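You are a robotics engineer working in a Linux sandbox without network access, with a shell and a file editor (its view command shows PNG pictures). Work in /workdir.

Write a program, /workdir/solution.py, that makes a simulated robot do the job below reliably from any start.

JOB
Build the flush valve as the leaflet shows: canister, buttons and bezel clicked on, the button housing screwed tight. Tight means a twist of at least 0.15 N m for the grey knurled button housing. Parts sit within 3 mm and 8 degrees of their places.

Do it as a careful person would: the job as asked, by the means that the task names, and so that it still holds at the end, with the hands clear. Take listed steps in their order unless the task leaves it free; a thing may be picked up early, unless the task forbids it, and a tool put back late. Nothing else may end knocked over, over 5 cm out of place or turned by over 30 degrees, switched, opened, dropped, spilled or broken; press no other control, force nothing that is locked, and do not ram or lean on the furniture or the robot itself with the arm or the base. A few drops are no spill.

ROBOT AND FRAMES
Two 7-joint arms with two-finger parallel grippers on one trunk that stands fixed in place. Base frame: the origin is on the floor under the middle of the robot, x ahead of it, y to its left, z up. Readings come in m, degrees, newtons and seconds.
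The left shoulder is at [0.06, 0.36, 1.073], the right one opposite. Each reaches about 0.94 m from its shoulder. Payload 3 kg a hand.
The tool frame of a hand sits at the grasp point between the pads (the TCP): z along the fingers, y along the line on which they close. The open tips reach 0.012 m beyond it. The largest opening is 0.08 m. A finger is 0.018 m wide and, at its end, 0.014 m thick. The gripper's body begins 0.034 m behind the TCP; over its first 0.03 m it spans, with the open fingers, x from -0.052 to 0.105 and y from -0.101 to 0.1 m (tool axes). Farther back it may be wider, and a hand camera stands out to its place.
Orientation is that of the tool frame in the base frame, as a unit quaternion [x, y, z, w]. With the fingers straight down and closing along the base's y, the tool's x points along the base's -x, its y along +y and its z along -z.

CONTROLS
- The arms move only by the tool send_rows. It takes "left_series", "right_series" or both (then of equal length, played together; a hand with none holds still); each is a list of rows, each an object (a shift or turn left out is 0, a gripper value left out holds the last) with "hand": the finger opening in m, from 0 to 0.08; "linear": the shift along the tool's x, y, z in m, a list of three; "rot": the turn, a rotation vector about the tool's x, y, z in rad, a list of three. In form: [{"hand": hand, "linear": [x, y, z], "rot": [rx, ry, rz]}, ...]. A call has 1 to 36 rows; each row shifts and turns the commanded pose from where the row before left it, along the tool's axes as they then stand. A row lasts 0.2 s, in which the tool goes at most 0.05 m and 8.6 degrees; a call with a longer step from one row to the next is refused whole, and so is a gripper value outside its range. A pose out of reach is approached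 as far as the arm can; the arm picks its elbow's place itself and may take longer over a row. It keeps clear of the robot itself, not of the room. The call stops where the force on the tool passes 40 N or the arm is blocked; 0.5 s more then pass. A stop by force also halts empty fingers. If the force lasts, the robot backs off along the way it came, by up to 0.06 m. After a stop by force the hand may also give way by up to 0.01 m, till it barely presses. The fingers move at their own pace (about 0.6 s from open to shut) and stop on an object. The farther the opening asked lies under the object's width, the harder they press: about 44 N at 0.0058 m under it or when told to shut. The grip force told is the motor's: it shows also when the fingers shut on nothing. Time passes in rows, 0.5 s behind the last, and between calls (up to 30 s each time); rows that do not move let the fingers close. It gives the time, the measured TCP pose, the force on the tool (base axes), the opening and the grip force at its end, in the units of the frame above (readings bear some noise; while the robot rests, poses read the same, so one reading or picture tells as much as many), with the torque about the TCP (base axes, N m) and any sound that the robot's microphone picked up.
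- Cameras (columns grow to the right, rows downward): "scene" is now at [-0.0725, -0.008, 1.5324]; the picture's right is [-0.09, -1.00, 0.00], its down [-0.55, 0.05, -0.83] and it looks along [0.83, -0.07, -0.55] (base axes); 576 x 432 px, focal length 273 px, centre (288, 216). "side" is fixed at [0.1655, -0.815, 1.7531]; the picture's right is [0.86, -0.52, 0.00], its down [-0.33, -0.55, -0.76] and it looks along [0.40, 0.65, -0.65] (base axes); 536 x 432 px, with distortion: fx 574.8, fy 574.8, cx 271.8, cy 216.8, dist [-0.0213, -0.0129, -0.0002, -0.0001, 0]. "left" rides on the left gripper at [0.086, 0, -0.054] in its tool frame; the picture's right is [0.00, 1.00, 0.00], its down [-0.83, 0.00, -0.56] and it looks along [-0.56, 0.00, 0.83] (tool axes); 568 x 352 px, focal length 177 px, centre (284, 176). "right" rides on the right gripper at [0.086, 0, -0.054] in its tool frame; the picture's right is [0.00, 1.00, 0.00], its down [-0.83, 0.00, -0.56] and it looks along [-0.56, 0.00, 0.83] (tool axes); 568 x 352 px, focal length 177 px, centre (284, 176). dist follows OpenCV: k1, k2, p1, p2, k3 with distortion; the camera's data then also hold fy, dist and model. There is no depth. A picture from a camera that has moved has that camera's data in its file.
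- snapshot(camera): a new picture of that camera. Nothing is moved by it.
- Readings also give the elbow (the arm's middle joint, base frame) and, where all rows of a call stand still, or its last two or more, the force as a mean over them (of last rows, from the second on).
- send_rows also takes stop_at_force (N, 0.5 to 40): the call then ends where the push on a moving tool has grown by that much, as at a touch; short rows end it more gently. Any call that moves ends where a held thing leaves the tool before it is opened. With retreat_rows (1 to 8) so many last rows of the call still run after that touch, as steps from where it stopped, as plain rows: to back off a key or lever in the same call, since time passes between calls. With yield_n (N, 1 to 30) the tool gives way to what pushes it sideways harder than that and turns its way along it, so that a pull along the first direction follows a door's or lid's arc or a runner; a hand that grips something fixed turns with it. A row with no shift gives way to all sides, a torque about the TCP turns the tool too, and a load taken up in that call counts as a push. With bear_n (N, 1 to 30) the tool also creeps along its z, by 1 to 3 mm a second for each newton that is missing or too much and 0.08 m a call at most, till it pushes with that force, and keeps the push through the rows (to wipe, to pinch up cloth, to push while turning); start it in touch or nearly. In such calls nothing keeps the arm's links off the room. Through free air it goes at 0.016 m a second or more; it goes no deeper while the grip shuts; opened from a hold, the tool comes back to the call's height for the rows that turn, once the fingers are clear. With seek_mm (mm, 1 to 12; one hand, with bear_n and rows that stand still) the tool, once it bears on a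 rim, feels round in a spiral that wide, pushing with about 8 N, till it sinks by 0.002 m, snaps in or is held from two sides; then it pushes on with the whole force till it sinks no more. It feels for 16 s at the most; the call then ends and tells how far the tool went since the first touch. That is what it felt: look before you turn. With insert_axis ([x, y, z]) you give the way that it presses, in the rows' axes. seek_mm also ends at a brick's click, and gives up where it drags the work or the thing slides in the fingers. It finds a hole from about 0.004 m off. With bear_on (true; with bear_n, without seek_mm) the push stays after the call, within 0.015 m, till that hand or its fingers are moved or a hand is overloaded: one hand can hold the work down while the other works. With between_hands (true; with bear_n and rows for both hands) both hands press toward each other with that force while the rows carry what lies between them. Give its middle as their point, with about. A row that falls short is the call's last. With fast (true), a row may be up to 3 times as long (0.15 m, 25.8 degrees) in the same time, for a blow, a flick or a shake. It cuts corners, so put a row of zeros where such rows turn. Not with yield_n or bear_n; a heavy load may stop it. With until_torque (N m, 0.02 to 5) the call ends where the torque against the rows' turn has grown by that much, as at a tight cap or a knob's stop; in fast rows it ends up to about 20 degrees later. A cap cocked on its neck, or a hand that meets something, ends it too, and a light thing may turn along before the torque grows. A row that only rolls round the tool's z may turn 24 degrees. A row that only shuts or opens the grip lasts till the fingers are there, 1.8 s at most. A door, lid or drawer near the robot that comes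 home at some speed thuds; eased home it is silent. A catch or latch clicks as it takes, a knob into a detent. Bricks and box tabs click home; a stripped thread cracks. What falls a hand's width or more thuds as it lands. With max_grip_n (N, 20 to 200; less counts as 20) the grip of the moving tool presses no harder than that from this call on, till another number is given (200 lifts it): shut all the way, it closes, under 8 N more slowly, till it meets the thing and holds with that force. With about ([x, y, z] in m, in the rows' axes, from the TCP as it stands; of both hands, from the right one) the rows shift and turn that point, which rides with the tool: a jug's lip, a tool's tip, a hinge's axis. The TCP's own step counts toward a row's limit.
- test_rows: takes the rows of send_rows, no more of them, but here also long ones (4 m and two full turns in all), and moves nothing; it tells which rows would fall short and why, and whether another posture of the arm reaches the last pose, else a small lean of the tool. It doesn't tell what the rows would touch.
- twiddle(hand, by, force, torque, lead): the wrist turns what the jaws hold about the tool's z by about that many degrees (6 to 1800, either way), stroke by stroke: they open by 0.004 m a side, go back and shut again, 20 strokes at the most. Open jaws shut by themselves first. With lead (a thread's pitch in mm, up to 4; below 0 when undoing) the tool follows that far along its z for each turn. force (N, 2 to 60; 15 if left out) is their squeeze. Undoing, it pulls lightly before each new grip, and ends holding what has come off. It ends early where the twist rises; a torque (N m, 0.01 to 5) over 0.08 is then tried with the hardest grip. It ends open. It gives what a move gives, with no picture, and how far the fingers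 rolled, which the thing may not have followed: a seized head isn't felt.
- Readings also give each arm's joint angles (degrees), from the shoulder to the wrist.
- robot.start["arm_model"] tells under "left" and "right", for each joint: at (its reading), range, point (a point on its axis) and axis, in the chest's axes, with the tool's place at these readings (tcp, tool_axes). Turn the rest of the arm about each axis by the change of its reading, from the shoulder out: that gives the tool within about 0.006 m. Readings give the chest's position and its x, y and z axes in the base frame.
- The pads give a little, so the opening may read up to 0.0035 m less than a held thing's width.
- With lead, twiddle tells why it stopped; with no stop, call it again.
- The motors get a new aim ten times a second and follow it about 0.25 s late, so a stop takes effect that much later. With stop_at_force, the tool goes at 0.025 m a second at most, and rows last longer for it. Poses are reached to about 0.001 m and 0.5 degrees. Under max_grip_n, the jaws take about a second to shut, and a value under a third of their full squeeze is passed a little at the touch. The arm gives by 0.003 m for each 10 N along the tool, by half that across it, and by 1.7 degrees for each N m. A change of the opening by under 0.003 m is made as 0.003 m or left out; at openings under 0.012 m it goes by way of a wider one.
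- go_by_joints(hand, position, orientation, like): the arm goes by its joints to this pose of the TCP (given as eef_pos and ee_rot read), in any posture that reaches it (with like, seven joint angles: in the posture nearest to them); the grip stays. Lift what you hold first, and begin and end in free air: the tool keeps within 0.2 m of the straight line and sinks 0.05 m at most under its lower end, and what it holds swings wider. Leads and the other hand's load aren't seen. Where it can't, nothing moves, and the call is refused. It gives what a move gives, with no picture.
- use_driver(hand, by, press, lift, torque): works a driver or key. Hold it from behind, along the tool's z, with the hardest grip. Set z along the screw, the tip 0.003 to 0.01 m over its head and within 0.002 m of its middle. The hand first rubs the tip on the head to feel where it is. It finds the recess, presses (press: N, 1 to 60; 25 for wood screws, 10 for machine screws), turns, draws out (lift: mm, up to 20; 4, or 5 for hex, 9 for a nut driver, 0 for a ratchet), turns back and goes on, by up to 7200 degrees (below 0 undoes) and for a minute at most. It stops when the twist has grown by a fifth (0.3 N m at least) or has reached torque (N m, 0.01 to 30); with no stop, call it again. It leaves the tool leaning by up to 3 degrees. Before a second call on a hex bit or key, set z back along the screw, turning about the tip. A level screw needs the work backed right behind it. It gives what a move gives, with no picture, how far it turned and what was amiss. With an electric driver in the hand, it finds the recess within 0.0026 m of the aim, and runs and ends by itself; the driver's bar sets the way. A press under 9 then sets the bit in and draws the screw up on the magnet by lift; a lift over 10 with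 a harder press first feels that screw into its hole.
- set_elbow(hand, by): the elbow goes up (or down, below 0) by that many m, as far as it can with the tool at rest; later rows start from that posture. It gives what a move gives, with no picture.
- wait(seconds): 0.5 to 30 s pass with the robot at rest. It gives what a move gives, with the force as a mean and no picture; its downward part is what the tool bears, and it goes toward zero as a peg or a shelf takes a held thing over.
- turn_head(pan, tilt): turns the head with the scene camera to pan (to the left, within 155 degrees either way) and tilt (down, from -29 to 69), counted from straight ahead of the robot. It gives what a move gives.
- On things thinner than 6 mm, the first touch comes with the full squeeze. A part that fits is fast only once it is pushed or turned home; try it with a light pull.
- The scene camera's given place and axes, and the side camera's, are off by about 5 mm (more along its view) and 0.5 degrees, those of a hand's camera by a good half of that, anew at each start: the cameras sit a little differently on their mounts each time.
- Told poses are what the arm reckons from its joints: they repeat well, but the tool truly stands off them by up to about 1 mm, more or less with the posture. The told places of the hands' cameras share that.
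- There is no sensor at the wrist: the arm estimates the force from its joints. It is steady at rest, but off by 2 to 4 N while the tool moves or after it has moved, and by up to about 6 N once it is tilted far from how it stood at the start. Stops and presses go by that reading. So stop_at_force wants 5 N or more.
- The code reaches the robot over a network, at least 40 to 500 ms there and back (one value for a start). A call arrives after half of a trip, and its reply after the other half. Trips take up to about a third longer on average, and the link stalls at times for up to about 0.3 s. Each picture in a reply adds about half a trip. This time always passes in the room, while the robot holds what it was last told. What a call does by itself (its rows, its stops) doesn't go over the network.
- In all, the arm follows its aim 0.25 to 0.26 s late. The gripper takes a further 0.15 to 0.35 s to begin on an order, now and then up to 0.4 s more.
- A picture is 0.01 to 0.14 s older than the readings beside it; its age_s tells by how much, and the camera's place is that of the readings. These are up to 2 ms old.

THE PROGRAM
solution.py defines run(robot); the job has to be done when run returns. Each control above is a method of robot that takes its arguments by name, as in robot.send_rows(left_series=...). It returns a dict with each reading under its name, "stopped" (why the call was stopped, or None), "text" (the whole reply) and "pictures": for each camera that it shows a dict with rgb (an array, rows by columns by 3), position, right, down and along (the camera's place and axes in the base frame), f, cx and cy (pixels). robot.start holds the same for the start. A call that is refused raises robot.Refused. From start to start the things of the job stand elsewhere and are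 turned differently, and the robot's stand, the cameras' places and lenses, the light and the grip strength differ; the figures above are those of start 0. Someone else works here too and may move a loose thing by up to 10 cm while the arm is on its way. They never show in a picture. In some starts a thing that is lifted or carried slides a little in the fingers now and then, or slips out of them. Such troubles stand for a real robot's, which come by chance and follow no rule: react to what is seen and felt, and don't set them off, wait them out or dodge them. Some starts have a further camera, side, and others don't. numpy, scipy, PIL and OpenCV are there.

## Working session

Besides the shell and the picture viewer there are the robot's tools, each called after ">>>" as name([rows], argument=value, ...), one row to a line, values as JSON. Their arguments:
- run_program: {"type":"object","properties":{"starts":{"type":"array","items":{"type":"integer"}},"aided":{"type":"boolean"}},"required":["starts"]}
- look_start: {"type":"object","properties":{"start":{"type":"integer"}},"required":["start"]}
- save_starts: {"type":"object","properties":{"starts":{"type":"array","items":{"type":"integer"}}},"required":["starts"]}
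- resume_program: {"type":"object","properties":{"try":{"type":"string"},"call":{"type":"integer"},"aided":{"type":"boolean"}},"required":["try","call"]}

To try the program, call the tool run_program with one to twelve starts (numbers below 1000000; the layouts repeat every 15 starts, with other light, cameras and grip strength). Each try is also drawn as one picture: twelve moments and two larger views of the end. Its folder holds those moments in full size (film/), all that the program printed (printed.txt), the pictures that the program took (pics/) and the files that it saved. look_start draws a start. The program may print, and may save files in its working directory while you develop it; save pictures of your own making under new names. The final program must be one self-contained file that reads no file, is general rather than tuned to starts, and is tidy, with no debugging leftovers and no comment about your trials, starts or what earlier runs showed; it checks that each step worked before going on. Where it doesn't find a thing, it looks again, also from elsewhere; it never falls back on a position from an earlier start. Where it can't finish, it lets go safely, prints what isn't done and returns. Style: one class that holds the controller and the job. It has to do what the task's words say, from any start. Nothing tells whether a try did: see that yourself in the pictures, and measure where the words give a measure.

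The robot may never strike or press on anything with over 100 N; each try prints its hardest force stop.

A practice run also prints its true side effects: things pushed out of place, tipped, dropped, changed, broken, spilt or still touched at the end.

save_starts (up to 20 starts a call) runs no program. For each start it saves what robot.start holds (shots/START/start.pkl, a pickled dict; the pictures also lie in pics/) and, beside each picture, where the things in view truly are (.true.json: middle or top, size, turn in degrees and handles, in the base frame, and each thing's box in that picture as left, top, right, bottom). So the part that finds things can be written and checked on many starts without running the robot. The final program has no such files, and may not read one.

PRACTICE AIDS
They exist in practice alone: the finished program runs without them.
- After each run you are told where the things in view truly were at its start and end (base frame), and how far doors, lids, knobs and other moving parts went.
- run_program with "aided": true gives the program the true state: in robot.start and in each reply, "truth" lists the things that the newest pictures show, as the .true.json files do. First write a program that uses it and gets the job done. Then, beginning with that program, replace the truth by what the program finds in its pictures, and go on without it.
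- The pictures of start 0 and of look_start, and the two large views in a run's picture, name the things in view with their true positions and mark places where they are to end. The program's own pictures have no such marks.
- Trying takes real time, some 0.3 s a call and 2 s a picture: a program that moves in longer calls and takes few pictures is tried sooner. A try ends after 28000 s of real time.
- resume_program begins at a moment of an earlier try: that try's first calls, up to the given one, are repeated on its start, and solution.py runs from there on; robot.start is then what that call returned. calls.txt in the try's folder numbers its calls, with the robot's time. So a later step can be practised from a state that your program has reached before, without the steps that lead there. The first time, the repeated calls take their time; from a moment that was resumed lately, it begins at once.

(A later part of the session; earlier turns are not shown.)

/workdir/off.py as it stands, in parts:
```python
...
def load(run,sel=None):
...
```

>>> run_program(starts=[157,158,159,160,161,162,163,164,165,166])

```text
start 157: the program ran to its end; ended at 974 s after 489 calls; force stops 0; side effects: none; picture: runs/031_start157/film.png
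truly, at the start (base frame, m): valve seat middle [0.785, -0.039, 0.782], turned -95.0 degrees; red seal washer middle [0.833, -0.24, 0.761], turned -115.0 degrees; black piston tube middle [0.871, 0.073, 0.792], turned -84.0 degrees; yellow float middle [0.66, 0.067, 0.756], turned -69.0 degrees; steel weight ring middle [0.577, 0.099, 0.745], turned -63.0 degrees; white overflow pipe middle [0.774, -0.367, 0.81], turned -115.0 degrees; orange pipe brace middle [0.767, 0.316, 0.745], turned -82.0 degrees; blue push rod middle [0.81, -0.29, 0.763], turned -115.0 degrees; green push rod middle [0.793, -0.326, 0.763], turned -115.0 degrees; blue valve canister middle [0.917, 0.17, 0.796], turned -79.0 degrees; grey knurled button housing middle [0.596, 0.233, 0.76], turned -90.0 degrees; large flush button middle [0.638, -0.074, 0.749], turned -76.0 degrees; small flush button middle [0.783, -0.169, 0.749], turned -83.0 degrees; chrome button bezel middle [0.644, -0.154, 0.756], turned -50.0 degrees; valve parts board middle [0.804, -0.303, 0.755], turned -115.0 degrees
truly, at the end (base frame, m): valve seat middle [0.752, -0.022, 0.782], turned -95.0 degrees; red seal washer middle [0.753, -0.007, 0.779], turned -100.0 degrees; black piston tube middle [0.753, -0.007, 0.834], turned -99.0 degrees; yellow float middle [0.753, -0.007, 0.802], turned -73.0 degrees; steel weight ring middle [0.753, -0.007, 0.823], turned -79.0 degrees; white overflow pipe middle [0.749, -0.066, 0.824], turned -35.0 degrees; orange pipe brace middle [0.752, -0.036, 0.866], turned -95.0 degrees; blue push rod middle [0.755, 0.002, 0.91], turned -81.0 degrees; green push rod middle [0.753, -0.021, 0.91], turned -87.0 degrees; blue valve canister middle [0.754, -0.008, 0.832], turned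 -94.0 degrees; grey knurled button housing middle [0.754, -0.008, 0.891], turned -95.0 degrees; large flush button middle [0.755, 0.002, 0.925], turned -53.0 degrees; small flush button middle [0.753, -0.021, 0.925], turned -99.0 degrees; chrome button bezel middle [0.754, -0.008, 0.912], turned -96.0 degrees; valve parts board middle [0.804, -0.303, 0.755], turned -115.0 degrees
The flush valve is built.

start 158: the program ran to its end; ended at 1162 s after 617 calls; force stops 0; side effects: none; picture: runs/031_start158/film.png
truly, at the start (base frame, m): valve seat middle [0.786, 0.011, 0.782], turned -90.0 degrees; red seal washer middle [0.833, -0.121, 0.761], turned -82.0 degrees; black piston tube middle [0.826, 0.123, 0.792], turned -75.0 degrees; yellow float middle [0.732, 0.141, 0.756], turned -80.0 degrees; steel weight ring middle [0.636, 0.081, 0.745], turned -59.0 degrees; white overflow pipe middle [0.852, -0.26, 0.81], turned -82.0 degrees; orange pipe brace middle [0.701, 0.323, 0.745], turned -94.0 degrees; blue push rod middle [0.841, -0.176, 0.763], turned -82.0 degrees; green push rod middle [0.846, -0.215, 0.763], turned -82.0 degrees; blue valve canister middle [0.843, 0.285, 0.796], turned -61.0 degrees; grey knurled button housing middle [0.595, 0.261, 0.76], turned -60.0 degrees; large flush button middle [0.733, -0.141, 0.749], turned -56.0 degrees; small flush button middle [0.69, -0.274, 0.749], turned -84.0 degrees; chrome button bezel middle [0.626, -0.174, 0.756], turned -118.0 degrees; valve parts board middle [0.843, -0.191, 0.755], turned -82.0 degrees
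truly, at the end (base frame, m): valve seat middle [0.723, -0.012, 0.782], turned -90.0 degrees; black piston tube middle [0.722, 0.003, 0.834], turned -86.0 degrees; yellow float middle [0.722, 0.003, 0.802], turned -61.0 degrees; white overflow pipe middle [0.723, -0.055, 0.824], turned 0.0 degrees; orange pipe brace middle [0.721, -0.026, 0.866], turned 90.0 degrees; blue push rod middle [0.722, 0.012, 0.91], turned -58.0 degrees; green push rod middle [0.721, -0.01, 0.91], turned -59.0 degrees; blue valve canister middle [0.721, 0.003, 0.832], turned -82.0 degrees; grey knurled button housing middle [0.721, 0.003, 0.891], turned -92.0 degrees; large flush button middle [0.722, 0.012, 0.925], turned -78.0 degrees; chrome button bezel middle [0.721, 0.003, 0.912], turned -93.0 degrees
green rod: the green rod does not go on
bezel: the fingers did not shut on the bezel
The flush valve is built.

start 159: the program ran to its end; ended at 977 s after 470 calls; force stops 0; side effects: none; picture: runs/031_start159/film.png
truly, at the start (base frame, m): valve seat middle [0.757, -0.013, 0.782], turned -127.0 degrees; red seal washer middle [0.84, -0.189, 0.761], turned -57.0 degrees; black piston tube middle [0.84, 0.133, 0.792], turned -67.0 degrees; yellow float middle [0.75, 0.149, 0.756], turned -76.0 degrees; steel weight ring middle [0.654, 0.12, 0.745], turned -124.0 degrees; white overflow pipe middle [0.915, -0.307, 0.81], turned -57.0 degrees; orange pipe brace middle [0.688, 0.266, 0.745], turned -55.0 degrees; blue push rod middle [0.869, -0.235, 0.763], turned -57.0 degrees; green push rod middle [0.891, -0.269, 0.763], turned -57.0 degrees; blue valve canister middle [0.813, 0.276, 0.796], turned -104.0 degrees; grey knurled button housing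 middle [0.571, 0.259, 0.76], turned -79.0 degrees; large flush button middle [0.627, -0.104, 0.749], turned -65.0 degrees; small flush button middle [0.724, -0.154, 0.749], turned -85.0 degrees; chrome button bezel middle [0.633, -0.206, 0.756], turned -111.0 degrees; valve parts board middle [0.877, -0.248, 0.755], turned -57.0 degrees
truly, at the end (base frame, m): valve seat middle [0.719, -0.01, 0.782], turned -126.0 degrees; red seal washer middle [0.728, 0.001, 0.779], turned -33.0 degrees; black piston tube middle [0.728, 0.001, 0.834], turned -73.0 degrees; yellow float middle [0.728, 0.001, 0.802], turned -121.0 degrees; steel weight ring middle [0.728, 0.001, 0.823], turned -172.0 degrees; white overflow pipe middle [0.694, -0.045, 0.824], turned -6.0 degrees; orange pipe brace middle [0.711, -0.022, 0.866], turned 55.0 degrees; blue push rod middle [0.734, 0.01, 0.91], turned -45.0 degrees; green push rod middle [0.72, -0.009, 0.91], turned -34.0 degrees; blue valve canister middle [0.728, 0.002, 0.832], turned -121.0 degrees; grey knurled button housing middle [0.728, 0.002, 0.891], turned -126.0 degrees; large flush button middle [0.734, 0.01, 0.925], turned -62.0 degrees; small flush button middle [0.72, -0.009, 0.925], turned -122.0 degrees; chrome button bezel middle [0.728, 0.002, 0.912], turned -126.0 degrees
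ring: the ring is not where it was
The flush valve is built.

start 160: the program ran to its end; ended at 957 s after 510 calls; force stops 1, the hardest at 40 N; side effects: none; picture: runs/031_start160/film.png
truly, at the start (base frame, m): valve seat middle [0.785, 0.014, 0.782], turned -58.0 degrees; red seal washer middle [0.789, -0.131, 0.761], turned -74.0 degrees; black piston tube middle [0.819, 0.166, 0.792], turned -77.0 degrees; yellow float middle [0.73, 0.159, 0.756], turned -91.0 degrees; steel weight ring middle [0.668, 0.068, 0.745], turned -126.0 degrees; white overflow pipe middle [0.826, -0.265, 0.81], turned -74.0 degrees; orange pipe brace middle [0.728, 0.339, 0.745], turned -107.0 degrees; blue push rod middle [0.803, -0.184, 0.763], turned -74.0 degrees; green push rod middle [0.814, -0.222, 0.763], turned -74.0 degrees; blue valve canister middle [0.818, 0.287, 0.796], turned -74.0 degrees; grey knurled button housing middle [0.637, 0.238, 0.76], turned -73.0 degrees; large flush button middle [0.719, -0.151, 0.749], turned -97.0 degrees; small flush button middle [0.619, -0.188, 0.749], turned -114.0 degrees; chrome button bezel middle [0.701, -0.307, 0.756], turned -90.0 degrees; valve parts board middle [0.807, -0.198, 0.755], turned -74.0 degrees
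truly, at the end (base frame, m): valve seat middle [0.756, -0.01, 0.782], turned -61.0 degrees; red seal washer middle [0.749, 0.003, 0.779], turned -114.0 degrees; black piston tube middle [0.749, 0.003, 0.834], turned -57.0 degrees; yellow float middle [0.749, 0.003, 0.802], turned -122.0 degrees; steel weight ring middle [0.749, 0.003, 0.823], turned -67.0 degrees; white overflow pipe middle [0.777, -0.048, 0.825], turned -121.0 degrees; orange pipe brace middle [0.761, -0.023, 0.866], turned -62.0 degrees; blue push rod middle [0.747, 0.012, 0.91], turned -35.0 degrees; green push rod middle [0.751, -0.01, 0.91], turned -54.0 degrees; blue valve canister middle [0.749, 0.003, 0.832], turned -114.0 degrees; grey knurled button housing middle [0.748, 0.003, 0.891], turned -81.0 degrees; large flush button middle [0.747, 0.012, 0.925], turned -47.0 degrees; small flush button middle [0.751, -0.01, 0.925], turned -56.0 degrees; chrome button bezel middle [0.748, 0.003, 0.912], turned -79.0 degrees; valve parts board middle [0.807, -0.198, 0.755], turned -74.0 degrees
ring: the ring is not where it was
ring: the ring is not where it was
The flush valve is built.

start 161: the program ran to its end; ended at 1066 s after 534 calls; force stops 0; side effects: none; picture: runs/031_start161/film.png
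truly, at the start (base frame, m): valve seat middle [0.753, -0.025, 0.782], turned -85.0 degrees; red seal washer middle [0.809, -0.182, 0.761], turned -87.0 degrees; black piston tube middle [0.86, 0.153, 0.792], turned -86.0 degrees; yellow float middle [0.634, 0.073, 0.756], turned -128.0 degrees; steel weight ring middle [0.579, 0.195, 0.745], turned -58.0 degrees; white overflow pipe middle [0.817, -0.322, 0.81], turned -87.0 degrees; orange pipe brace middle [0.719, 0.29, 0.745], turned -108.0 degrees; blue push rod middle [0.812, -0.237, 0.763], turned -87.0 degrees; green push rod middle [0.815, -0.277, 0.763], turned -87.0 degrees; blue valve canister middle [0.816, 0.279, 0.796], turned -120.0 degrees; grey knurled button housing middle [0.62, 0.326, 0.76], turned -82.0 degrees; large flush button middle [0.688, -0.188, 0.749], turned -78.0 degrees; small flush button middle [0.618, -0.1, 0.749], turned -109.0 degrees; chrome button bezel middle [0.618, -0.258, 0.756], turned -94.0 degrees; valve parts board middle [0.813, -0.252, 0.755], turned -87.0 degrees
truly, at the end (base frame, m): valve seat middle [0.722, -0.017, 0.782], turned -86.0 degrees; red seal washer middle [0.722, -0.002, 0.779], turned -79.0 degrees; black piston tube middle [0.721, -0.002, 0.834], turned -89.0 degrees; yellow float middle [0.721, -0.001, 0.802], turned -131.0 degrees; steel weight ring middle [0.721, -0.002, 0.823], turned -31.0 degrees; white overflow pipe middle [0.726, -0.06, 0.824], turned 3.0 degrees; orange pipe brace middle [0.723, -0.031, 0.866], turned 94.0 degrees; blue push rod middle [0.724, 0.008, 0.91], turned -63.0 degrees; green push rod middle [0.718, -0.015, 0.91], turned -62.0 degrees; blue valve canister middle [0.722, -0.002, 0.832], turned -161.0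 degrees; grey knurled button housing middle [0.722, -0.002, 0.891], turned -106.0 degrees; large flush button middle [0.724, 0.008, 0.925], turned 135.0 degrees; small flush button middle [0.718, -0.015, 0.925], turned -75.0 degrees; chrome button bezel middle [0.722, -0.002, 0.912], turned -106.0 degrees; valve parts board middle [0.813, -0.252, 0.755], turned -87.0 degrees
The flush valve is built.

start 162: the program ran to its end; ended at 808 s after 442 calls; force stops 0; side effects: none; picture: runs/031_start162/film.png
truly, at the start (base frame, m): valve seat middle [0.702, 0.007, 0.782], turned -123.0 degrees; red seal washer middle [0.813, -0.242, 0.761], turned -71.0 degrees; black piston tube middle [0.835, 0.076, 0.792], turned -89.0 degrees; yellow float middle [0.722, 0.171, 0.756], turned -104.0 degrees; steel weight ring middle [0.623, 0.134, 0.745], turned -68.0 degrees; white overflow pipe middle [0.857, -0.374, 0.81], turned -71.0 degrees; orange pipe brace middle [0.797, 0.3, 0.745], turned -97.0 degrees; blue push rod middle [0.83, -0.294, 0.763], turned -71.0 degrees; green push rod middle [0.843, -0.332, 0.763], turned -71.0 degrees; blue valve canister middle [0.931, 0.239, 0.796], turned -93.0 degrees; grey knurled button housing middle [0.586, 0.283, 0.76], turned -105.0 degrees; large flush button middle [0.837, -0.116, 0.749], turned -105.0 degrees; small flush button middle [0.657, -0.216, 0.749], turned -99.0 degrees; chrome button bezel middle [0.588, -0.24, 0.756], turned -127.0 degrees; valve parts board middle [0.835, -0.308, 0.755], turned -71.0 degrees
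truly, at the end (base frame, m): valve seat middle [0.703, 0.006, 0.782], turned -124.0 degrees; red seal washer middle [0.712, 0.018, 0.779], turned -36.0 degrees; black piston tube middle [0.711, 0.018, 0.834], turned -94.0 degrees; yellow float middle [0.71, 0.018, 0.802], turned -119.0 degrees; steel weight ring middle [0.71, 0.018, 0.823], turned -70.0 degrees; white overflow pipe middle [0.679, -0.03, 0.825], turned -15.0 degrees; orange pipe brace middle [0.696, -0.007, 0.866], turned -121.0 degrees; blue push rod middle [0.715, 0.026, 0.91], turned -42.0 degrees; green push rod middle [0.704, 0.007, 0.91], turned -42.0 degrees; blue valve canister middle [0.711, 0.018, 0.832], turned -114.0 degrees; grey knurled button housing middle [0.711, 0.018, 0.891], turned -121.0 degrees; large flush button middle [0.715, 0.026, 0.925], turned -97.0 degrees; small flush button middle [0.704, 0.007, 0.925], turned -71.0 degrees; chrome button bezel middle [0.711, 0.018, 0.912], turned -120.0 degrees; valve parts board middle [0.835, -0.308, 0.755], turned -72.0 degrees
The flush valve is built.

start 163: the program ran to its end; ended at 930 s after 468 calls; force stops 0; side effects: none; picture: runs/031_start163/film.png
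truly, at the start (base frame, m): valve seat middle [0.722, 0.007, 0.782], turned -61.0 degrees; red seal washer middle [0.783, -0.207, 0.761], turned -62.0 degrees; black piston tube middle [0.807, 0.218, 0.792], turned -91.0 degrees; yellow float middle [0.74, 0.163, 0.756], turned -81.0 degrees; steel weight ring middle [0.594, 0.104, 0.745], turned -124.0 degrees; white overflow pipe middle [0.848, -0.331, 0.81], turned -62.0 degrees; orange pipe brace middle [0.71, 0.298, 0.745], turned -94.0 degrees; blue push rod middle [0.808, -0.256, 0.763], turned -62.0 degrees; green push rod middle [0.827, -0.292, 0.763], turned -62.0 degrees; blue valve canister middle [0.815, 0.297, 0.796], turned -106.0 degrees; grey knurled button housing middle [0.64, 0.238, 0.76], turned -94.0 degrees; large flush button middle [0.692, -0.134, 0.749], turned -72.0 degrees; small flush button middle [0.781, -0.131, 0.749], turned -83.0 degrees; chrome button bezel middle [0.635, -0.267, 0.756], turned -117.0 degrees; valve parts board middle [0.815, -0.269, 0.755], turned -62.0 degrees
truly, at the end (base frame, m): valve seat middle [0.722, 0.013, 0.782], turned -58.0 degrees; red seal washer middle [0.714, 0.025, 0.779], turned 0.0 degrees; black piston tube middle [0.714, 0.025, 0.834], turned 160.0 degrees; yellow float middle [0.713, 0.026, 0.802], turned -28.0 degrees; steel weight ring middle [0.714, 0.026, 0.823], turned -94.0 degrees; white overflow pipe middle [0.745, -0.023, 0.824], turned 59.0 degrees; orange pipe brace middle [0.73, 0.001, 0.866], turned 122.0 degrees; blue push rod middle [0.71, 0.034, 0.91], turned -85.0 degrees; green push rod middle [0.721, 0.013, 0.91], turned -40.0 degrees; blue valve canister middle [0.715, 0.025, 0.832], turned -128.0 degrees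; grey knurled button housing middle [0.715, 0.025, 0.891], turned -62.0 degrees; large flush button middle [0.71, 0.034, 0.925], turned -15.0 degrees; small flush button middle [0.721, 0.013, 0.925], turned 156.0 degrees; chrome button bezel middle [0.715, 0.025, 0.912], turned -61.0 degrees; valve parts board middle [0.815, -0.269, 0.755], turned -62.0 degrees
ring: the ring is not where it was
The flush valve is built.

start 164: the program ran to its end; ended at 881 s after 465 calls; force stops 1, the hardest at 40 N; side effects: none; picture: runs/031_start164/film.png
truly, at the start (base frame, m): valve seat middle [0.74, -0.047, 0.782], turned -101.0 degrees; red seal washer middle [0.799, -0.198, 0.761], turned -75.0 degrees; black piston tube middle [0.887, 0.116, 0.792], turned -83.0 degrees; yellow float middle [0.787, 0.071, 0.756], turned -73.0 degrees; steel weight ring middle [0.676, 0.08, 0.745], turned -92.0 degrees; white overflow pipe middle [0.835, -0.333, 0.81], turned -75.0 degrees; orange pipe brace middle [0.743, 0.352, 0.745], turned -93.0 degrees; blue push rod middle [0.813, -0.251, 0.763], turned -75.0 degrees; green push rod middle [0.823, -0.29, 0.763], turned -75.0 degrees; blue valve canister middle [0.856, 0.264, 0.796], turned -72.0 degrees; grey knurled button housing middle [0.587, 0.25, 0.76], turned -106.0 degrees; large flush button middle [0.593, -0.117, 0.749], turned -105.0 degrees; small flush button middle [0.714, -0.264, 0.749], turned -58.0 degrees; chrome button bezel middle [0.639, -0.26, 0.756], turned -114.0 degrees; valve parts board middle [0.817, -0.266, 0.755], turned -75.0 degrees
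truly, at the end (base frame, m): valve seat middle [0.712, -0.036, 0.782], turned -101.0 degrees; red seal washer middle [0.716, -0.021, 0.779], turned -36.0 degrees; black piston tube middle [0.715, -0.021, 0.834], turned -84.0 degrees; yellow float middle [0.715, -0.021, 0.802], turned -114.0 degrees; steel weight ring middle [0.715, -0.022, 0.823], turned -72.0 degrees; white overflow pipe middle [0.705, -0.078, 0.825], turned 4.0 degrees; orange pipe brace middle [0.711, -0.05, 0.866], turned 83.0 degrees; blue push rod middle [0.716, -0.012, 0.91], turned -41.0 degrees; green push rod middle [0.713, -0.034, 0.91], turned -53.0 degrees; blue valve canister middle [0.715, -0.021, 0.832], turned -91.0 degrees; grey knurled button housing middle [0.715, -0.021, 0.891], turned -97.0 degrees; large flush button middle [0.716, -0.012, 0.925], turned -60.0 degrees; small flush button middle [0.713, -0.034, 0.925], turned -5.0 degrees; chrome button bezel middle [0.715, -0.021, 0.912], turned -99.0 degrees; valve parts board middle [0.817, -0.265, 0.755], turned -75.0 degrees
The flush valve is built.

start 165: the program ran to its end; ended at 1061 s after 532 calls; force stops 0; side effects: none; picture: runs/031_start165/film.png
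truly, at the start (base frame, m): valve seat middle [0.748, 0.018, 0.782], turned -122.0 degrees; red seal washer middle [0.796, -0.209, 0.761], turned -96.0 degrees; black piston tube middle [0.863, 0.108, 0.792], turned -74.0 degrees; yellow float middle [0.704, 0.176, 0.756], turned -95.0 degrees; steel weight ring middle [0.631, 0.098, 0.745], turned -100.0 degrees; white overflow pipe middle [0.781, -0.349, 0.81], turned -96.0 degrees; orange pipe brace middle [0.713, 0.311, 0.745], turned -80.0 degrees; blue push rod middle [0.79, -0.264, 0.763], turned -96.0 degrees; green push rod middle [0.786, -0.304, 0.763], turned -96.0 degrees; blue valve canister middle [0.808, 0.308, 0.796], turned -116.0 degrees; grey knurled button housing middle [0.593, 0.28, 0.76], turned -95.0 degrees; large flush button middle [0.647, -0.113, 0.749], turned -114.0 degrees; small flush button middle [0.713, -0.237, 0.749], turned -81.0 degrees; chrome button bezel middle [0.575, -0.167, 0.756], turned -99.0 degrees; valve parts board middle [0.789, -0.279, 0.755], turned -96.0 degrees
truly, at the end (base frame, m): valve seat middle [0.718, -0.006, 0.782], turned -121.0 degrees; red seal washer middle [0.727, 0.007, 0.779], turned -88.0 degrees; black piston tube middle [0.727, 0.007, 0.834], turned -84.0 degrees; yellow float middle [0.727, 0.007, 0.802], turned -105.0 degrees; steel weight ring middle [0.726, 0.008, 0.823], turned -98.0 degrees; white overflow pipe middle [0.697, -0.043, 0.824], turned -61.0 degrees; orange pipe brace middle [0.712, -0.018, 0.866], turned 57.0 degrees; blue push rod middle [0.734, 0.015, 0.91], turned -72.0 degrees; green push rod middle [0.72, -0.004, 0.91], turned -1.0 degrees; blue valve canister middle [0.727, 0.007, 0.832], turned -145.0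 degrees; grey knurled button housing middle [0.727, 0.007, 0.891], turned -127.0 degrees; large flush button middle [0.734, 0.015, 0.925], turned -141.0 degrees; small flush button middle [0.72, -0.004, 0.925], turned -48.0 degrees; chrome button bezel middle [0.727, 0.007, 0.912], turned -127.0 degrees; valve parts board middle [0.789, -0.279, 0.755], turned -96.0 degrees
tube: the tube slipped out of the fingers
pipe: the pipe slipped out of the fingers
pipe: the pipe slipped out of the fingers
The flush valve is built.

start 166: the program ran to its end; ended at 1187 s after 608 calls; force stops 1, the hardest at 40 N; side effects: none; picture: runs/031_start166/film.png
truly, at the start (base frame, m): valve seat middle [0.749, -0.016, 0.782], turned -57.0 degrees; red seal washer middle [0.801, -0.245, 0.761], turned -94.0 degrees; black piston tube middle [0.932, 0.15, 0.792], turned -123.0 degrees; yellow float middle [0.712, 0.119, 0.756], turned -93.0 degrees; steel weight ring middle [0.624, 0.054, 0.745], turned -52.0 degrees; white overflow pipe middle [0.792, -0.385, 0.81], turned -94.0 degrees; orange pipe brace middle [0.724, 0.266, 0.745], turned -121.0 degrees; blue push rod middle [0.798, -0.3, 0.763], turned -94.0 degrees; green push rod middle [0.795, -0.34, 0.763], turned -94.0 degrees; blue valve canister middle [0.827, 0.283, 0.796], turned -67.0 degrees; grey knurled button housing middle [0.581, 0.314, 0.76], turned -75.0 degrees; large flush button middle [0.834, -0.134, 0.749], turned -76.0 degrees; small flush button middle [0.673, -0.238, 0.749], turned -90.0 degrees; chrome button bezel middle [0.586, -0.119, 0.756], turned -84.0 degrees; valve parts board middle [0.797, -0.315, 0.755], turned -94.0 degrees
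truly, at the end (base frame, m): valve seat middle [0.748, -0.015, 0.782], turned -58.0 degrees; red seal washer middle [0.74, -0.002, 0.779], turned -112.0 degrees; black piston tube middle [0.741, -0.002, 0.834], turned -132.0 degrees; yellow float middle [0.741, -0.002, 0.802], turned -91.0 degrees; steel weight ring middle [0.741, -0.003, 0.823], turned -50.0 degrees; white overflow pipe middle [0.772, -0.051, 0.824], turned -147.0 degrees; orange pipe brace middle [0.756, -0.027, 0.866], turned 122.0 degrees; blue valve canister middle [0.74, -0.002, 0.832], turned -127.0 degrees; grey knurled button housing middle [0.74, -0.002, 0.891], turned -58.0 degrees; large flush button middle [0.735, 0.006, 0.925], turned -105.0 degrees; small flush button middle [0.748, -0.014, 0.925], turned -128.0 degrees; chrome button bezel middle [0.74, -0.002, 0.912], turned -57.0 degrees; valve parts board middle [0.797, -0.315, 0.755], turned -94.0 degrees
canister: the canister slipped out of the fingers
canister: the right arm stopped: stopped in row 8 (right hand): the force on the tool passed its limit at 40 N (the readings are from after the stop); the commanded pose is now the measured one
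canister: the canister is not where it was
canister: the right arm stopped: it fell short
housing: the housing slipped out of the fingers
bezel: the bezel is not where it was
The flush valve is built.
```

```bash
cd /workdir; ls runs/031_start158 runs/031_start158/film; for s in 160 164 166; do echo == $s; grep -n -i "40 N\|limit" runs/031_start$s/calls.txt | cut -c1-400; done; head -c 1500 runs/031_start160/calls.txt; cat /tmp/f3.py
```

```text
runs/031_start158:
calls.txt
film
film.png
pics
printed.txt
solution.py

runs/031_start158/film:
00_0s.png
01_44s.png
02_74s.png
03_144s.png
04_212s.png
05_270s.png
06_374s.png
07_471s.png
08_655s.png
09_895s.png
10_994s.png
11_1162s.png
== 160
== 164
== 166
1 1.4 s send_rows
2 3.3 s send_rows
3 5.3 s send_rows
4 5.5 s snapshot
5 11.4 s send_rows
6 11.6 s snapshot
7 15.2 s send_rows
8 15.3 s snapshot
9 18.9 s send_rows
10 19.1 s snapshot
11 22.6 s send_rows
12 22.8 s snapshot
13 26.1 s send_rows
14 26.3 s snapshot
15 29.9 s send_rows
16 30.0 s snapshot
17 33.6 s send_rows
18 33.8 s snapshot
19 37.4 s send_rows
20 37.5 s snapshot
21 41.1 s send_rows
22 41.2 s snapshot
23 47.0 s send_rows
24 49.1 s send_rows
25 49.2 s snapshot
26 55.2 s send_rows
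27 55.3 s snapshot
28 58.9 s send_rows
29 59.1 s snapshot
30 62.6 s send_rows
31 62.8 s snapshot
32 66.4 s send_rows
33 66.5 s snapshot
34 69.9 s send_rows
35 70.0 s snapshot
36 73.6 s send_rows
37 73.8 s snapshot
38 77.3 s send_rows
39 77.5 s snapshot
40 81.1 s send_rows
41 81.2 s snapshot
42 84.8 s send_rows
43 84.9 s snapshot
44 90.7 s send_rows
45 124.2 s send_rows
46 124.3 s snapshot
47 126.1 s send_rows
48 126.3 s snapshot
49 127.9 s send_rows
50 128.0 s snapshot
51 129.1 s send_rows
52 130.9 s send_rows
53 132.2 s send_rows
54 134.0 s send_rows
55 136.1 s send_rows
56 137.7 s send_rows
57 139.0 s send_rows
58 140.3 s send_rows
59 142.1 s send_rows
60 144.2 s send_rows
61 145.9 s send_rows
62 152.2 s send_rows
63 155.5 s send_rows
64 155.7 s snapshot
65 157.3 s send_rows
66 157.4 s snapshot
67 158.4 s send_rows
68 159.9 s send_rows
69 161.2 s send_rows
70 163.2 s send_rows
71 165.3 s send_rows
72 167.3 s send_rows
73 169.5 s send_rows
74 170.9 s send_rows
75 173.2 s send_rows
76 173.exec(open('/workdir/off.py').read())
import sys
for d in sorted(sum([glob.glob('runs/'+a+'*') for a in sys.argv[1:]],[])):
    try: D=pickle.load(open(d+'/trace.pkl','rb'))
    except Exception: continue
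    L=open(d+'/log.txt').read(); out=d[5:]
    for tag in ('checkpoint brace','checkpoint housing','checkpoint large button','checkpoint bezel'):
        m=re.search(r'\[(\d+) \d+s\] == '+tag,L)
        if not m: continue
        tr={}
        for n,c,kw,t,x in D['trace']:
            if c!='fit' and n<=int(m.group(1)): tr.update({NAMES[e['name']]:e for e in x or [] if e['name'] in NAMES})
        if 'seat' not in tr: continue
        R=yawed(tr['seat']['yaw']); o=np.array(tr['canister']['centre'])*[1,1,0]
        rel=lambda k:(R.T@(np.array(tr[k]['centre'])-o)*1000)
        out+='\n   %-10s pipe %s t%g  brace %s yaw %+.0f t%g  hou yaw %+.0f  can yaw %+.0f'%(tag[11:],rel('pipe').round(1),tr['pipe']['tilt'],rel('brace').round(1),wrap(tr['brace']['yaw']-tr['seat']['yaw'],180),tr['brace']['tilt'],wrap(tr['housing']['yaw']-tr['seat']['yaw']),wrap(tr['canister']['yaw']-tr['seat']['yaw']))
    print(out)
```

View /workdir/runs/031_start158/film.png

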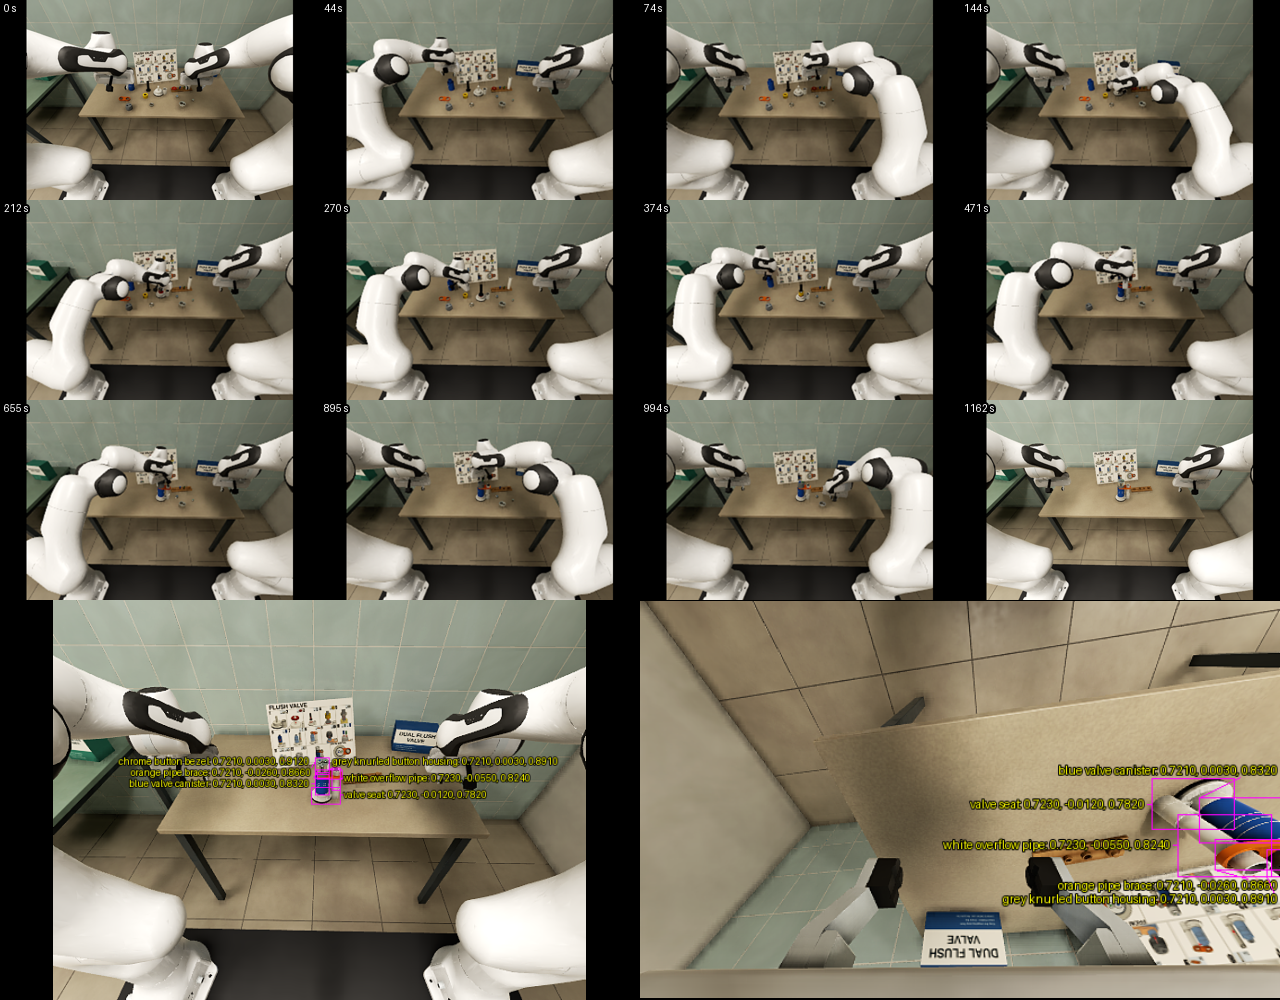

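```bash
cd /workdir && cat > /tmp/m1.py <<'E'
import sys,glob,cv2,numpy as np
out=[]
for d in sys.argv[2:]:
    fs=sorted(glob.glob('/workdir/runs/'+d+'/pics/*.png'),key=lambda f:int(f.split('/')[-1].split('_')[0]))
    fs=[f for f in fs if 'scene' not in f and 'side' not in f]
    row=[]
    for f in fs[-3:]:
        im=cv2.imread(f)[30:300,134:434]; cv2.putText(im,d[-3:]+' '+f.split('/')[-1][:-4],(3,14),0,.5,(0,255,255),1); row.append(im)
    out.append(np.hstack(row))
n=(len(out)+1)//2
if len(out)%2: out.append(out[0]*0)
cv2.imwrite(sys.argv[1],np.hstack([np.vstack(out[:n]),np.vstack(out[n:])]))
E
python /tmp/m1.py /tmp/end.png 031_start158 031_start166 031_start160 031_start164; ls runs/031_start158/pics | tail -8
```

```text
650_right.json
650_right.png
657_right.json
657_right.png
659_right.json
659_right.png
661_right.json
661_right.png
```

View /tmp/end.png

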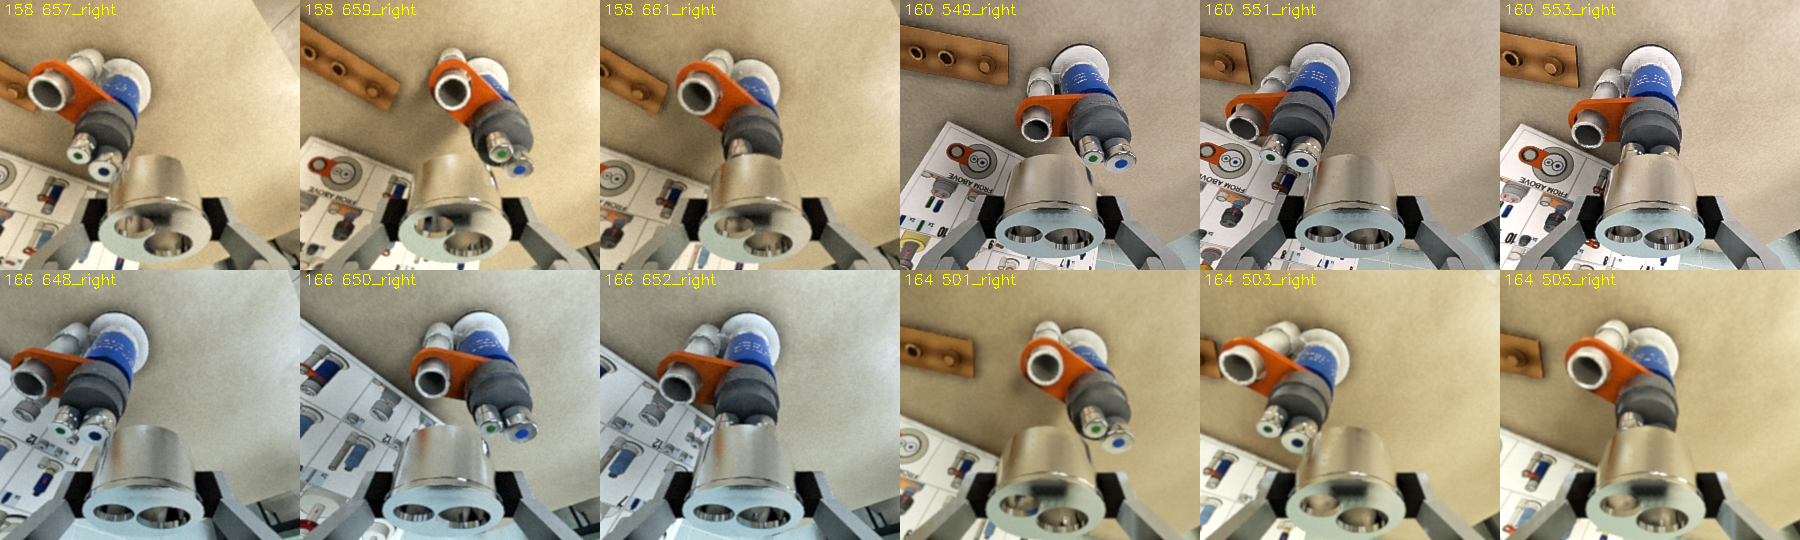

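View /workdir/runs/031_start166/film.png

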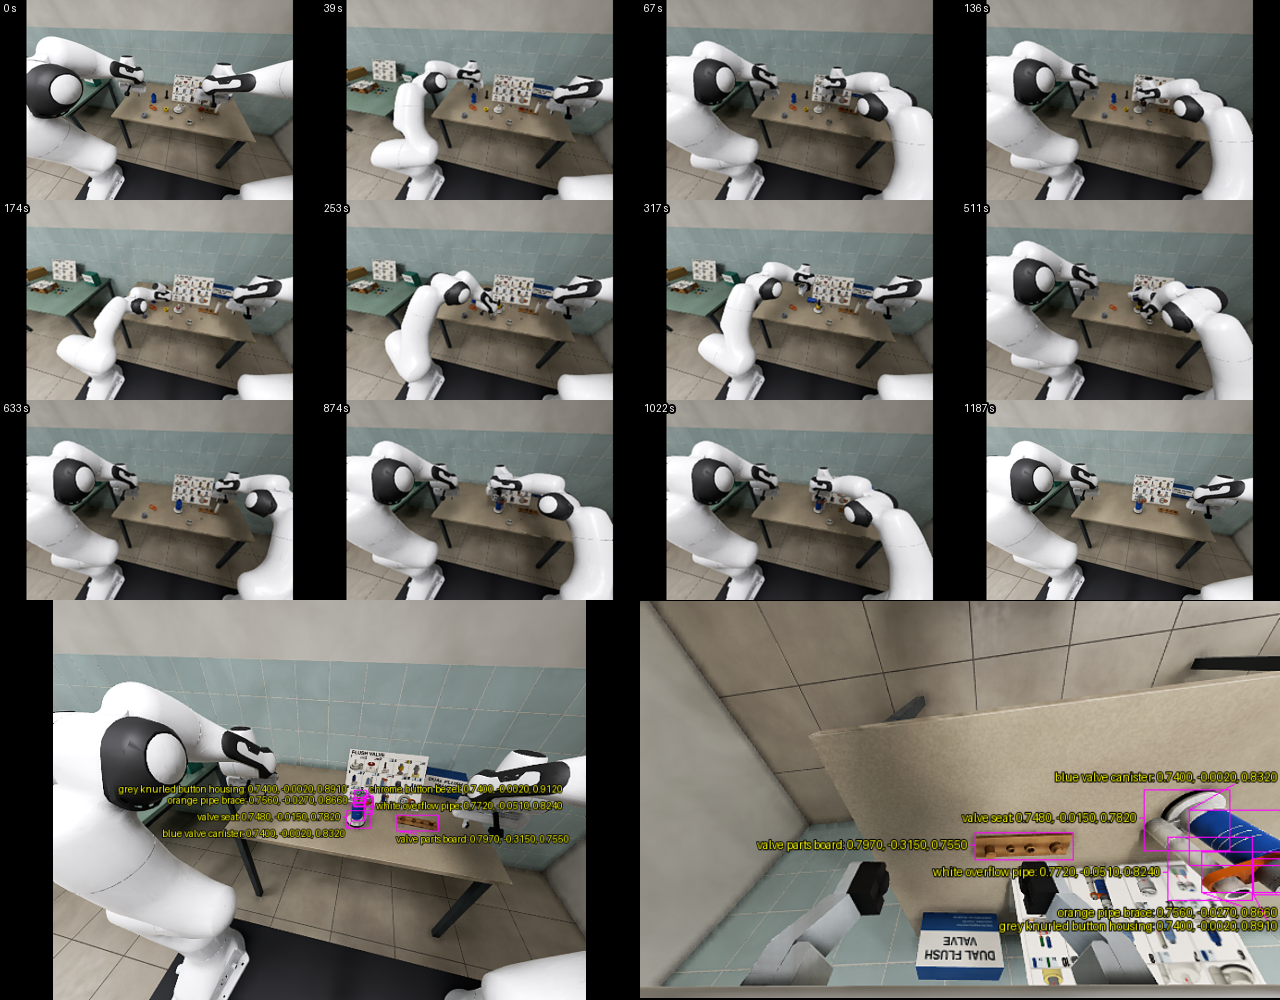

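```bash
cd /workdir && sed -n 165,290p runs/031_start166/calls.txt | tr '\n' ';' | sed 's/send_rows/r/g; s/snapshot/S/g'; ls runs/031_start166/pics/*.png | sed 's/.*\///' | tr '\n' ' '
```

```text
165 321.0 s S;166 355.0 s r;167 356.6 s r;168 356.7 s S;169 359.1 s r;170 359.2 s S;171 360.1 s r;172 362.5 s r;173 363.7 s r;174 365.5 s r;175 367.5 s r;176 369.6 s r;177 370.9 s r;178 378.9 s r;179 379.7 s r;180 381.2 s r;181 382.9 s r;182 384.7 s r;183 385.9 s r;184 397.6 s r;185 403.9 s r;186 404.0 s S;187 406.5 s r;188 406.6 s S;189 408.8 s r;190 410.2 s r;191 420.7 s r;192 420.8 s S;193 422.5 s r;194 422.6 s S;195 424.1 s r;196 424.2 s S;197 425.7 s r;198 431.3 s r;199 434.2 s r;200 434.3 s S;201 437.8 s r;202 437.9 s S;203 443.6 s r;204 443.7 s S;205 447.2 s r;206 447.3 s S;207 483.4 s r;208 489.4 s r;209 489.5 s S;210 491.2 s r;211 491.3 s S;212 492.8 s r;213 492.9 s S;214 493.9 s r;215 496.5 s r;216 497.7 s r;217 499.7 s r;218 501.8 s r;219 503.2 s r;220 511.0 s r;221 511.8 s r;222 511.9 s S;223 514.0 s r;224 514.1 s S;225 515.8 s r;226 515.9 s S;227 518.9 s r;228 520.7 s r;229 521.7 s r;230 522.5 s r;231 523.7 s r;232 525.7 s r;233 527.5 s r;234 528.5 s r;235 529.7 s r;236 531.7 s r;237 532.9 s r;238 535.3 s r;239 539.3 s r;240 540.7 s r;241 541.5 s r;242 542.4 s r;243 544.4 s r;244 546.2 s r;245 547.7 s r;246 549.1 s r;247 549.9 s r;248 551.9 s r;249 552.7 s r;250 554.7 s r;251 555.7 s r;252 556.5 s r;253 557.3 s r;254 558.1 s r;255 558.9 s r;256 561.1 s r;257 561.9 s r;258 569.9 s r;259 571.9 s r;260 573.5 s r;261 575.3 s r;262 576.3 s r;263 582.1 s r;264 582.2 s S;265 583.9 s r;266 584.0 s S;267 585.5 s r;268 585.5 s S;269 586.6 s r;270 588.4 s r;271 589.6 s r;272 591.4 s r;273 592.8 s r;274 596.0 s r;275 596.1 s S;276 598.2 s r;277 598.3 s S;278 600.0 s r;279 600.1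 s S;280 603.4 s r;281 605.4 s r;282 607.4 s r;283 609.1 s r;284 617.0 s r;285 617.8 s r;286 620.9 s r;287 622.5 s r;288 624.0 s r;289 629.6 s r;290 629.7 s S;000_left.png 000_right.png 000_scene.png 000_side.png 004_left.png 008_left.png 010_left.png 013_left.png 015_left.png 018_left.png 020_left.png 023_left.png 025_left.png 028_left.png 032_right.png 035_right.png 037_right.png 040_right.png 042_right.png 045_right.png 047_right.png 050_right.png 052_right.png 055_right.png 060_right.png 062_right.png 073_right.png 075_right.png 077_right.png 086_right.png 090_left.png 092_left.png 094_left.png 103_left.png 106_left.png 108_left.png 118_left.png 121_left.png 123_left.png 125_left.png 133_left.png 135_left.png 137_left.png 145_left.png 148_left.png 150_left.png 152_left.png 160_left.png 162_left.png 164_left.png 171_left.png 173_left.png 175_left.png 177_left.png 188_left.png 190_left.png 193_left.png 195_left.png 199_left.png 201_left.png 219_right.png 221_right.png 225_right.png 227_right.png 229_right.png 234_left.png 236_left.png 238_left.png 240_left.png 244_right.png 246_right.png 248_right.png 258_right.png 260_right.png 262_right.png 302_right.png 304_right.png 306_right.png 313_right.png 315_right.png 318_right.png 329_right.png 331_right.png 334_right.png 341_right.png 343_right.png 352_right.png 356_left.png 358_left.png 360_left.png 368_left.png 370_left.png 372_left.png 380_left.png 382_left.png 384_left.png 386_left.png 396_left.png 398_left.png 401_left.png 403_left.png 405_left.png 407_left.png 409_left.png 417_left.png 419_left.png 421_left.png 432_right.png 434_right.png 436_right.png 452_right.png 454_right.png 456_right.png 472_right.png 474_right.png 476_right.png 511_right.png 513_right.png 515_right.png 517_right.png 519_right.png 528_right.png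 530_right.png 532_right.png 541_right.png 543_right.png 545_right.png 547_right.png 555_right.png 557_right.png 559_right.png 571_right.png 573_right.png 575_right.png 577_right.png 585_right.png 587_right.png 589_right.png 598_right.png 600_right.png 608_right.png 610_right.png 612_right.png 620_left.png 622_left.png 624_left.png 628_right.png 630_right.png 633_right.png 635_right.png 637_right.png 639_right.png 641_right.png 648_right.png 650_right.png 652_right.png 
```

```bash
cd /workdir && python - <<'E'
import cv2,numpy as np,json
ns=['171_left','173_left','177_left','188_left','190_left','193_left','195_left','199_left','201_left','219_right','221_right','225_right','227_right','229_right','234_left','238_left','244_right','248_right','258_right','262_right']
ims=[]
for n in ns:
    im=cv2.resize(cv2.imread('runs/031_start166/pics/%s.png'%n),None,fx=.75,fy=.75,interpolation=cv2.INTER_AREA); cv2.putText(im,n,(3,14),0,.5,(0,255,255),1); ims.append(im)
    j=json.load(open('runs/031_start166/pics/%s.json'%n)); print(n,np.round(j['position'],3),np.round(j['along'],2))
cv2.imwrite('/tmp/a.png',np.vstack([np.hstack(ims[i:i+4]) for i in range(0,20,4)]))
E
```

```text
171_left [0.658 0.036 0.961] [ 0.57 -0.27 -0.78]
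173_left [0.732 0.247 0.936] [ 0.63 -0.07 -0.77]
177_left [0.736 0.291 0.926] [ 0.63 -0.06 -0.78]
188_left [0.687 0.174 0.984] [ 0.54 -0.16 -0.82]
190_left [0.745 0.068 0.984] [ 0.16  0.54 -0.83]
193_left [0.794 0.232 0.984] [-0.16 -0.54 -0.83]
195_left [0.852 0.125 0.984] [-0.54  0.16 -0.83]
199_left [0.789 0.062 0.895] [ 0.34  0.23 -0.91]
201_left [0.832 0.061 0.901] [ 0.34  0.23 -0.91]
219_right [0.601 0.002 0.903] [ 0.02  0.35 -0.94]
221_right [0.624 0.083 0.935] [ 0.02  0.34 -0.94]
225_right [0.607 0.092 0.931] [-0.07  0.36 -0.93]
227_right [0.585 0.011 0.9  ] [-0.07  0.36 -0.93]
229_right [0.595 0.051 0.906] [-0.07  0.36 -0.93]
234_left [0.543 0.118 0.985] [ 0.5  -0.25 -0.83]
238_left [0.658 0.158 0.984] [-0.25 -0.51 -0.83]
244_right [ 0.604 -0.005  0.908] [-0.11  0.21 -0.97]
248_right [0.618 0.036 0.908] [-0.1   0.21 -0.97]
258_right [ 0.643 -0.009  0.935] [0.84 0.52 0.15]
262_right [ 0.666 -0.046  0.925] [0.85 0.51 0.15]
```

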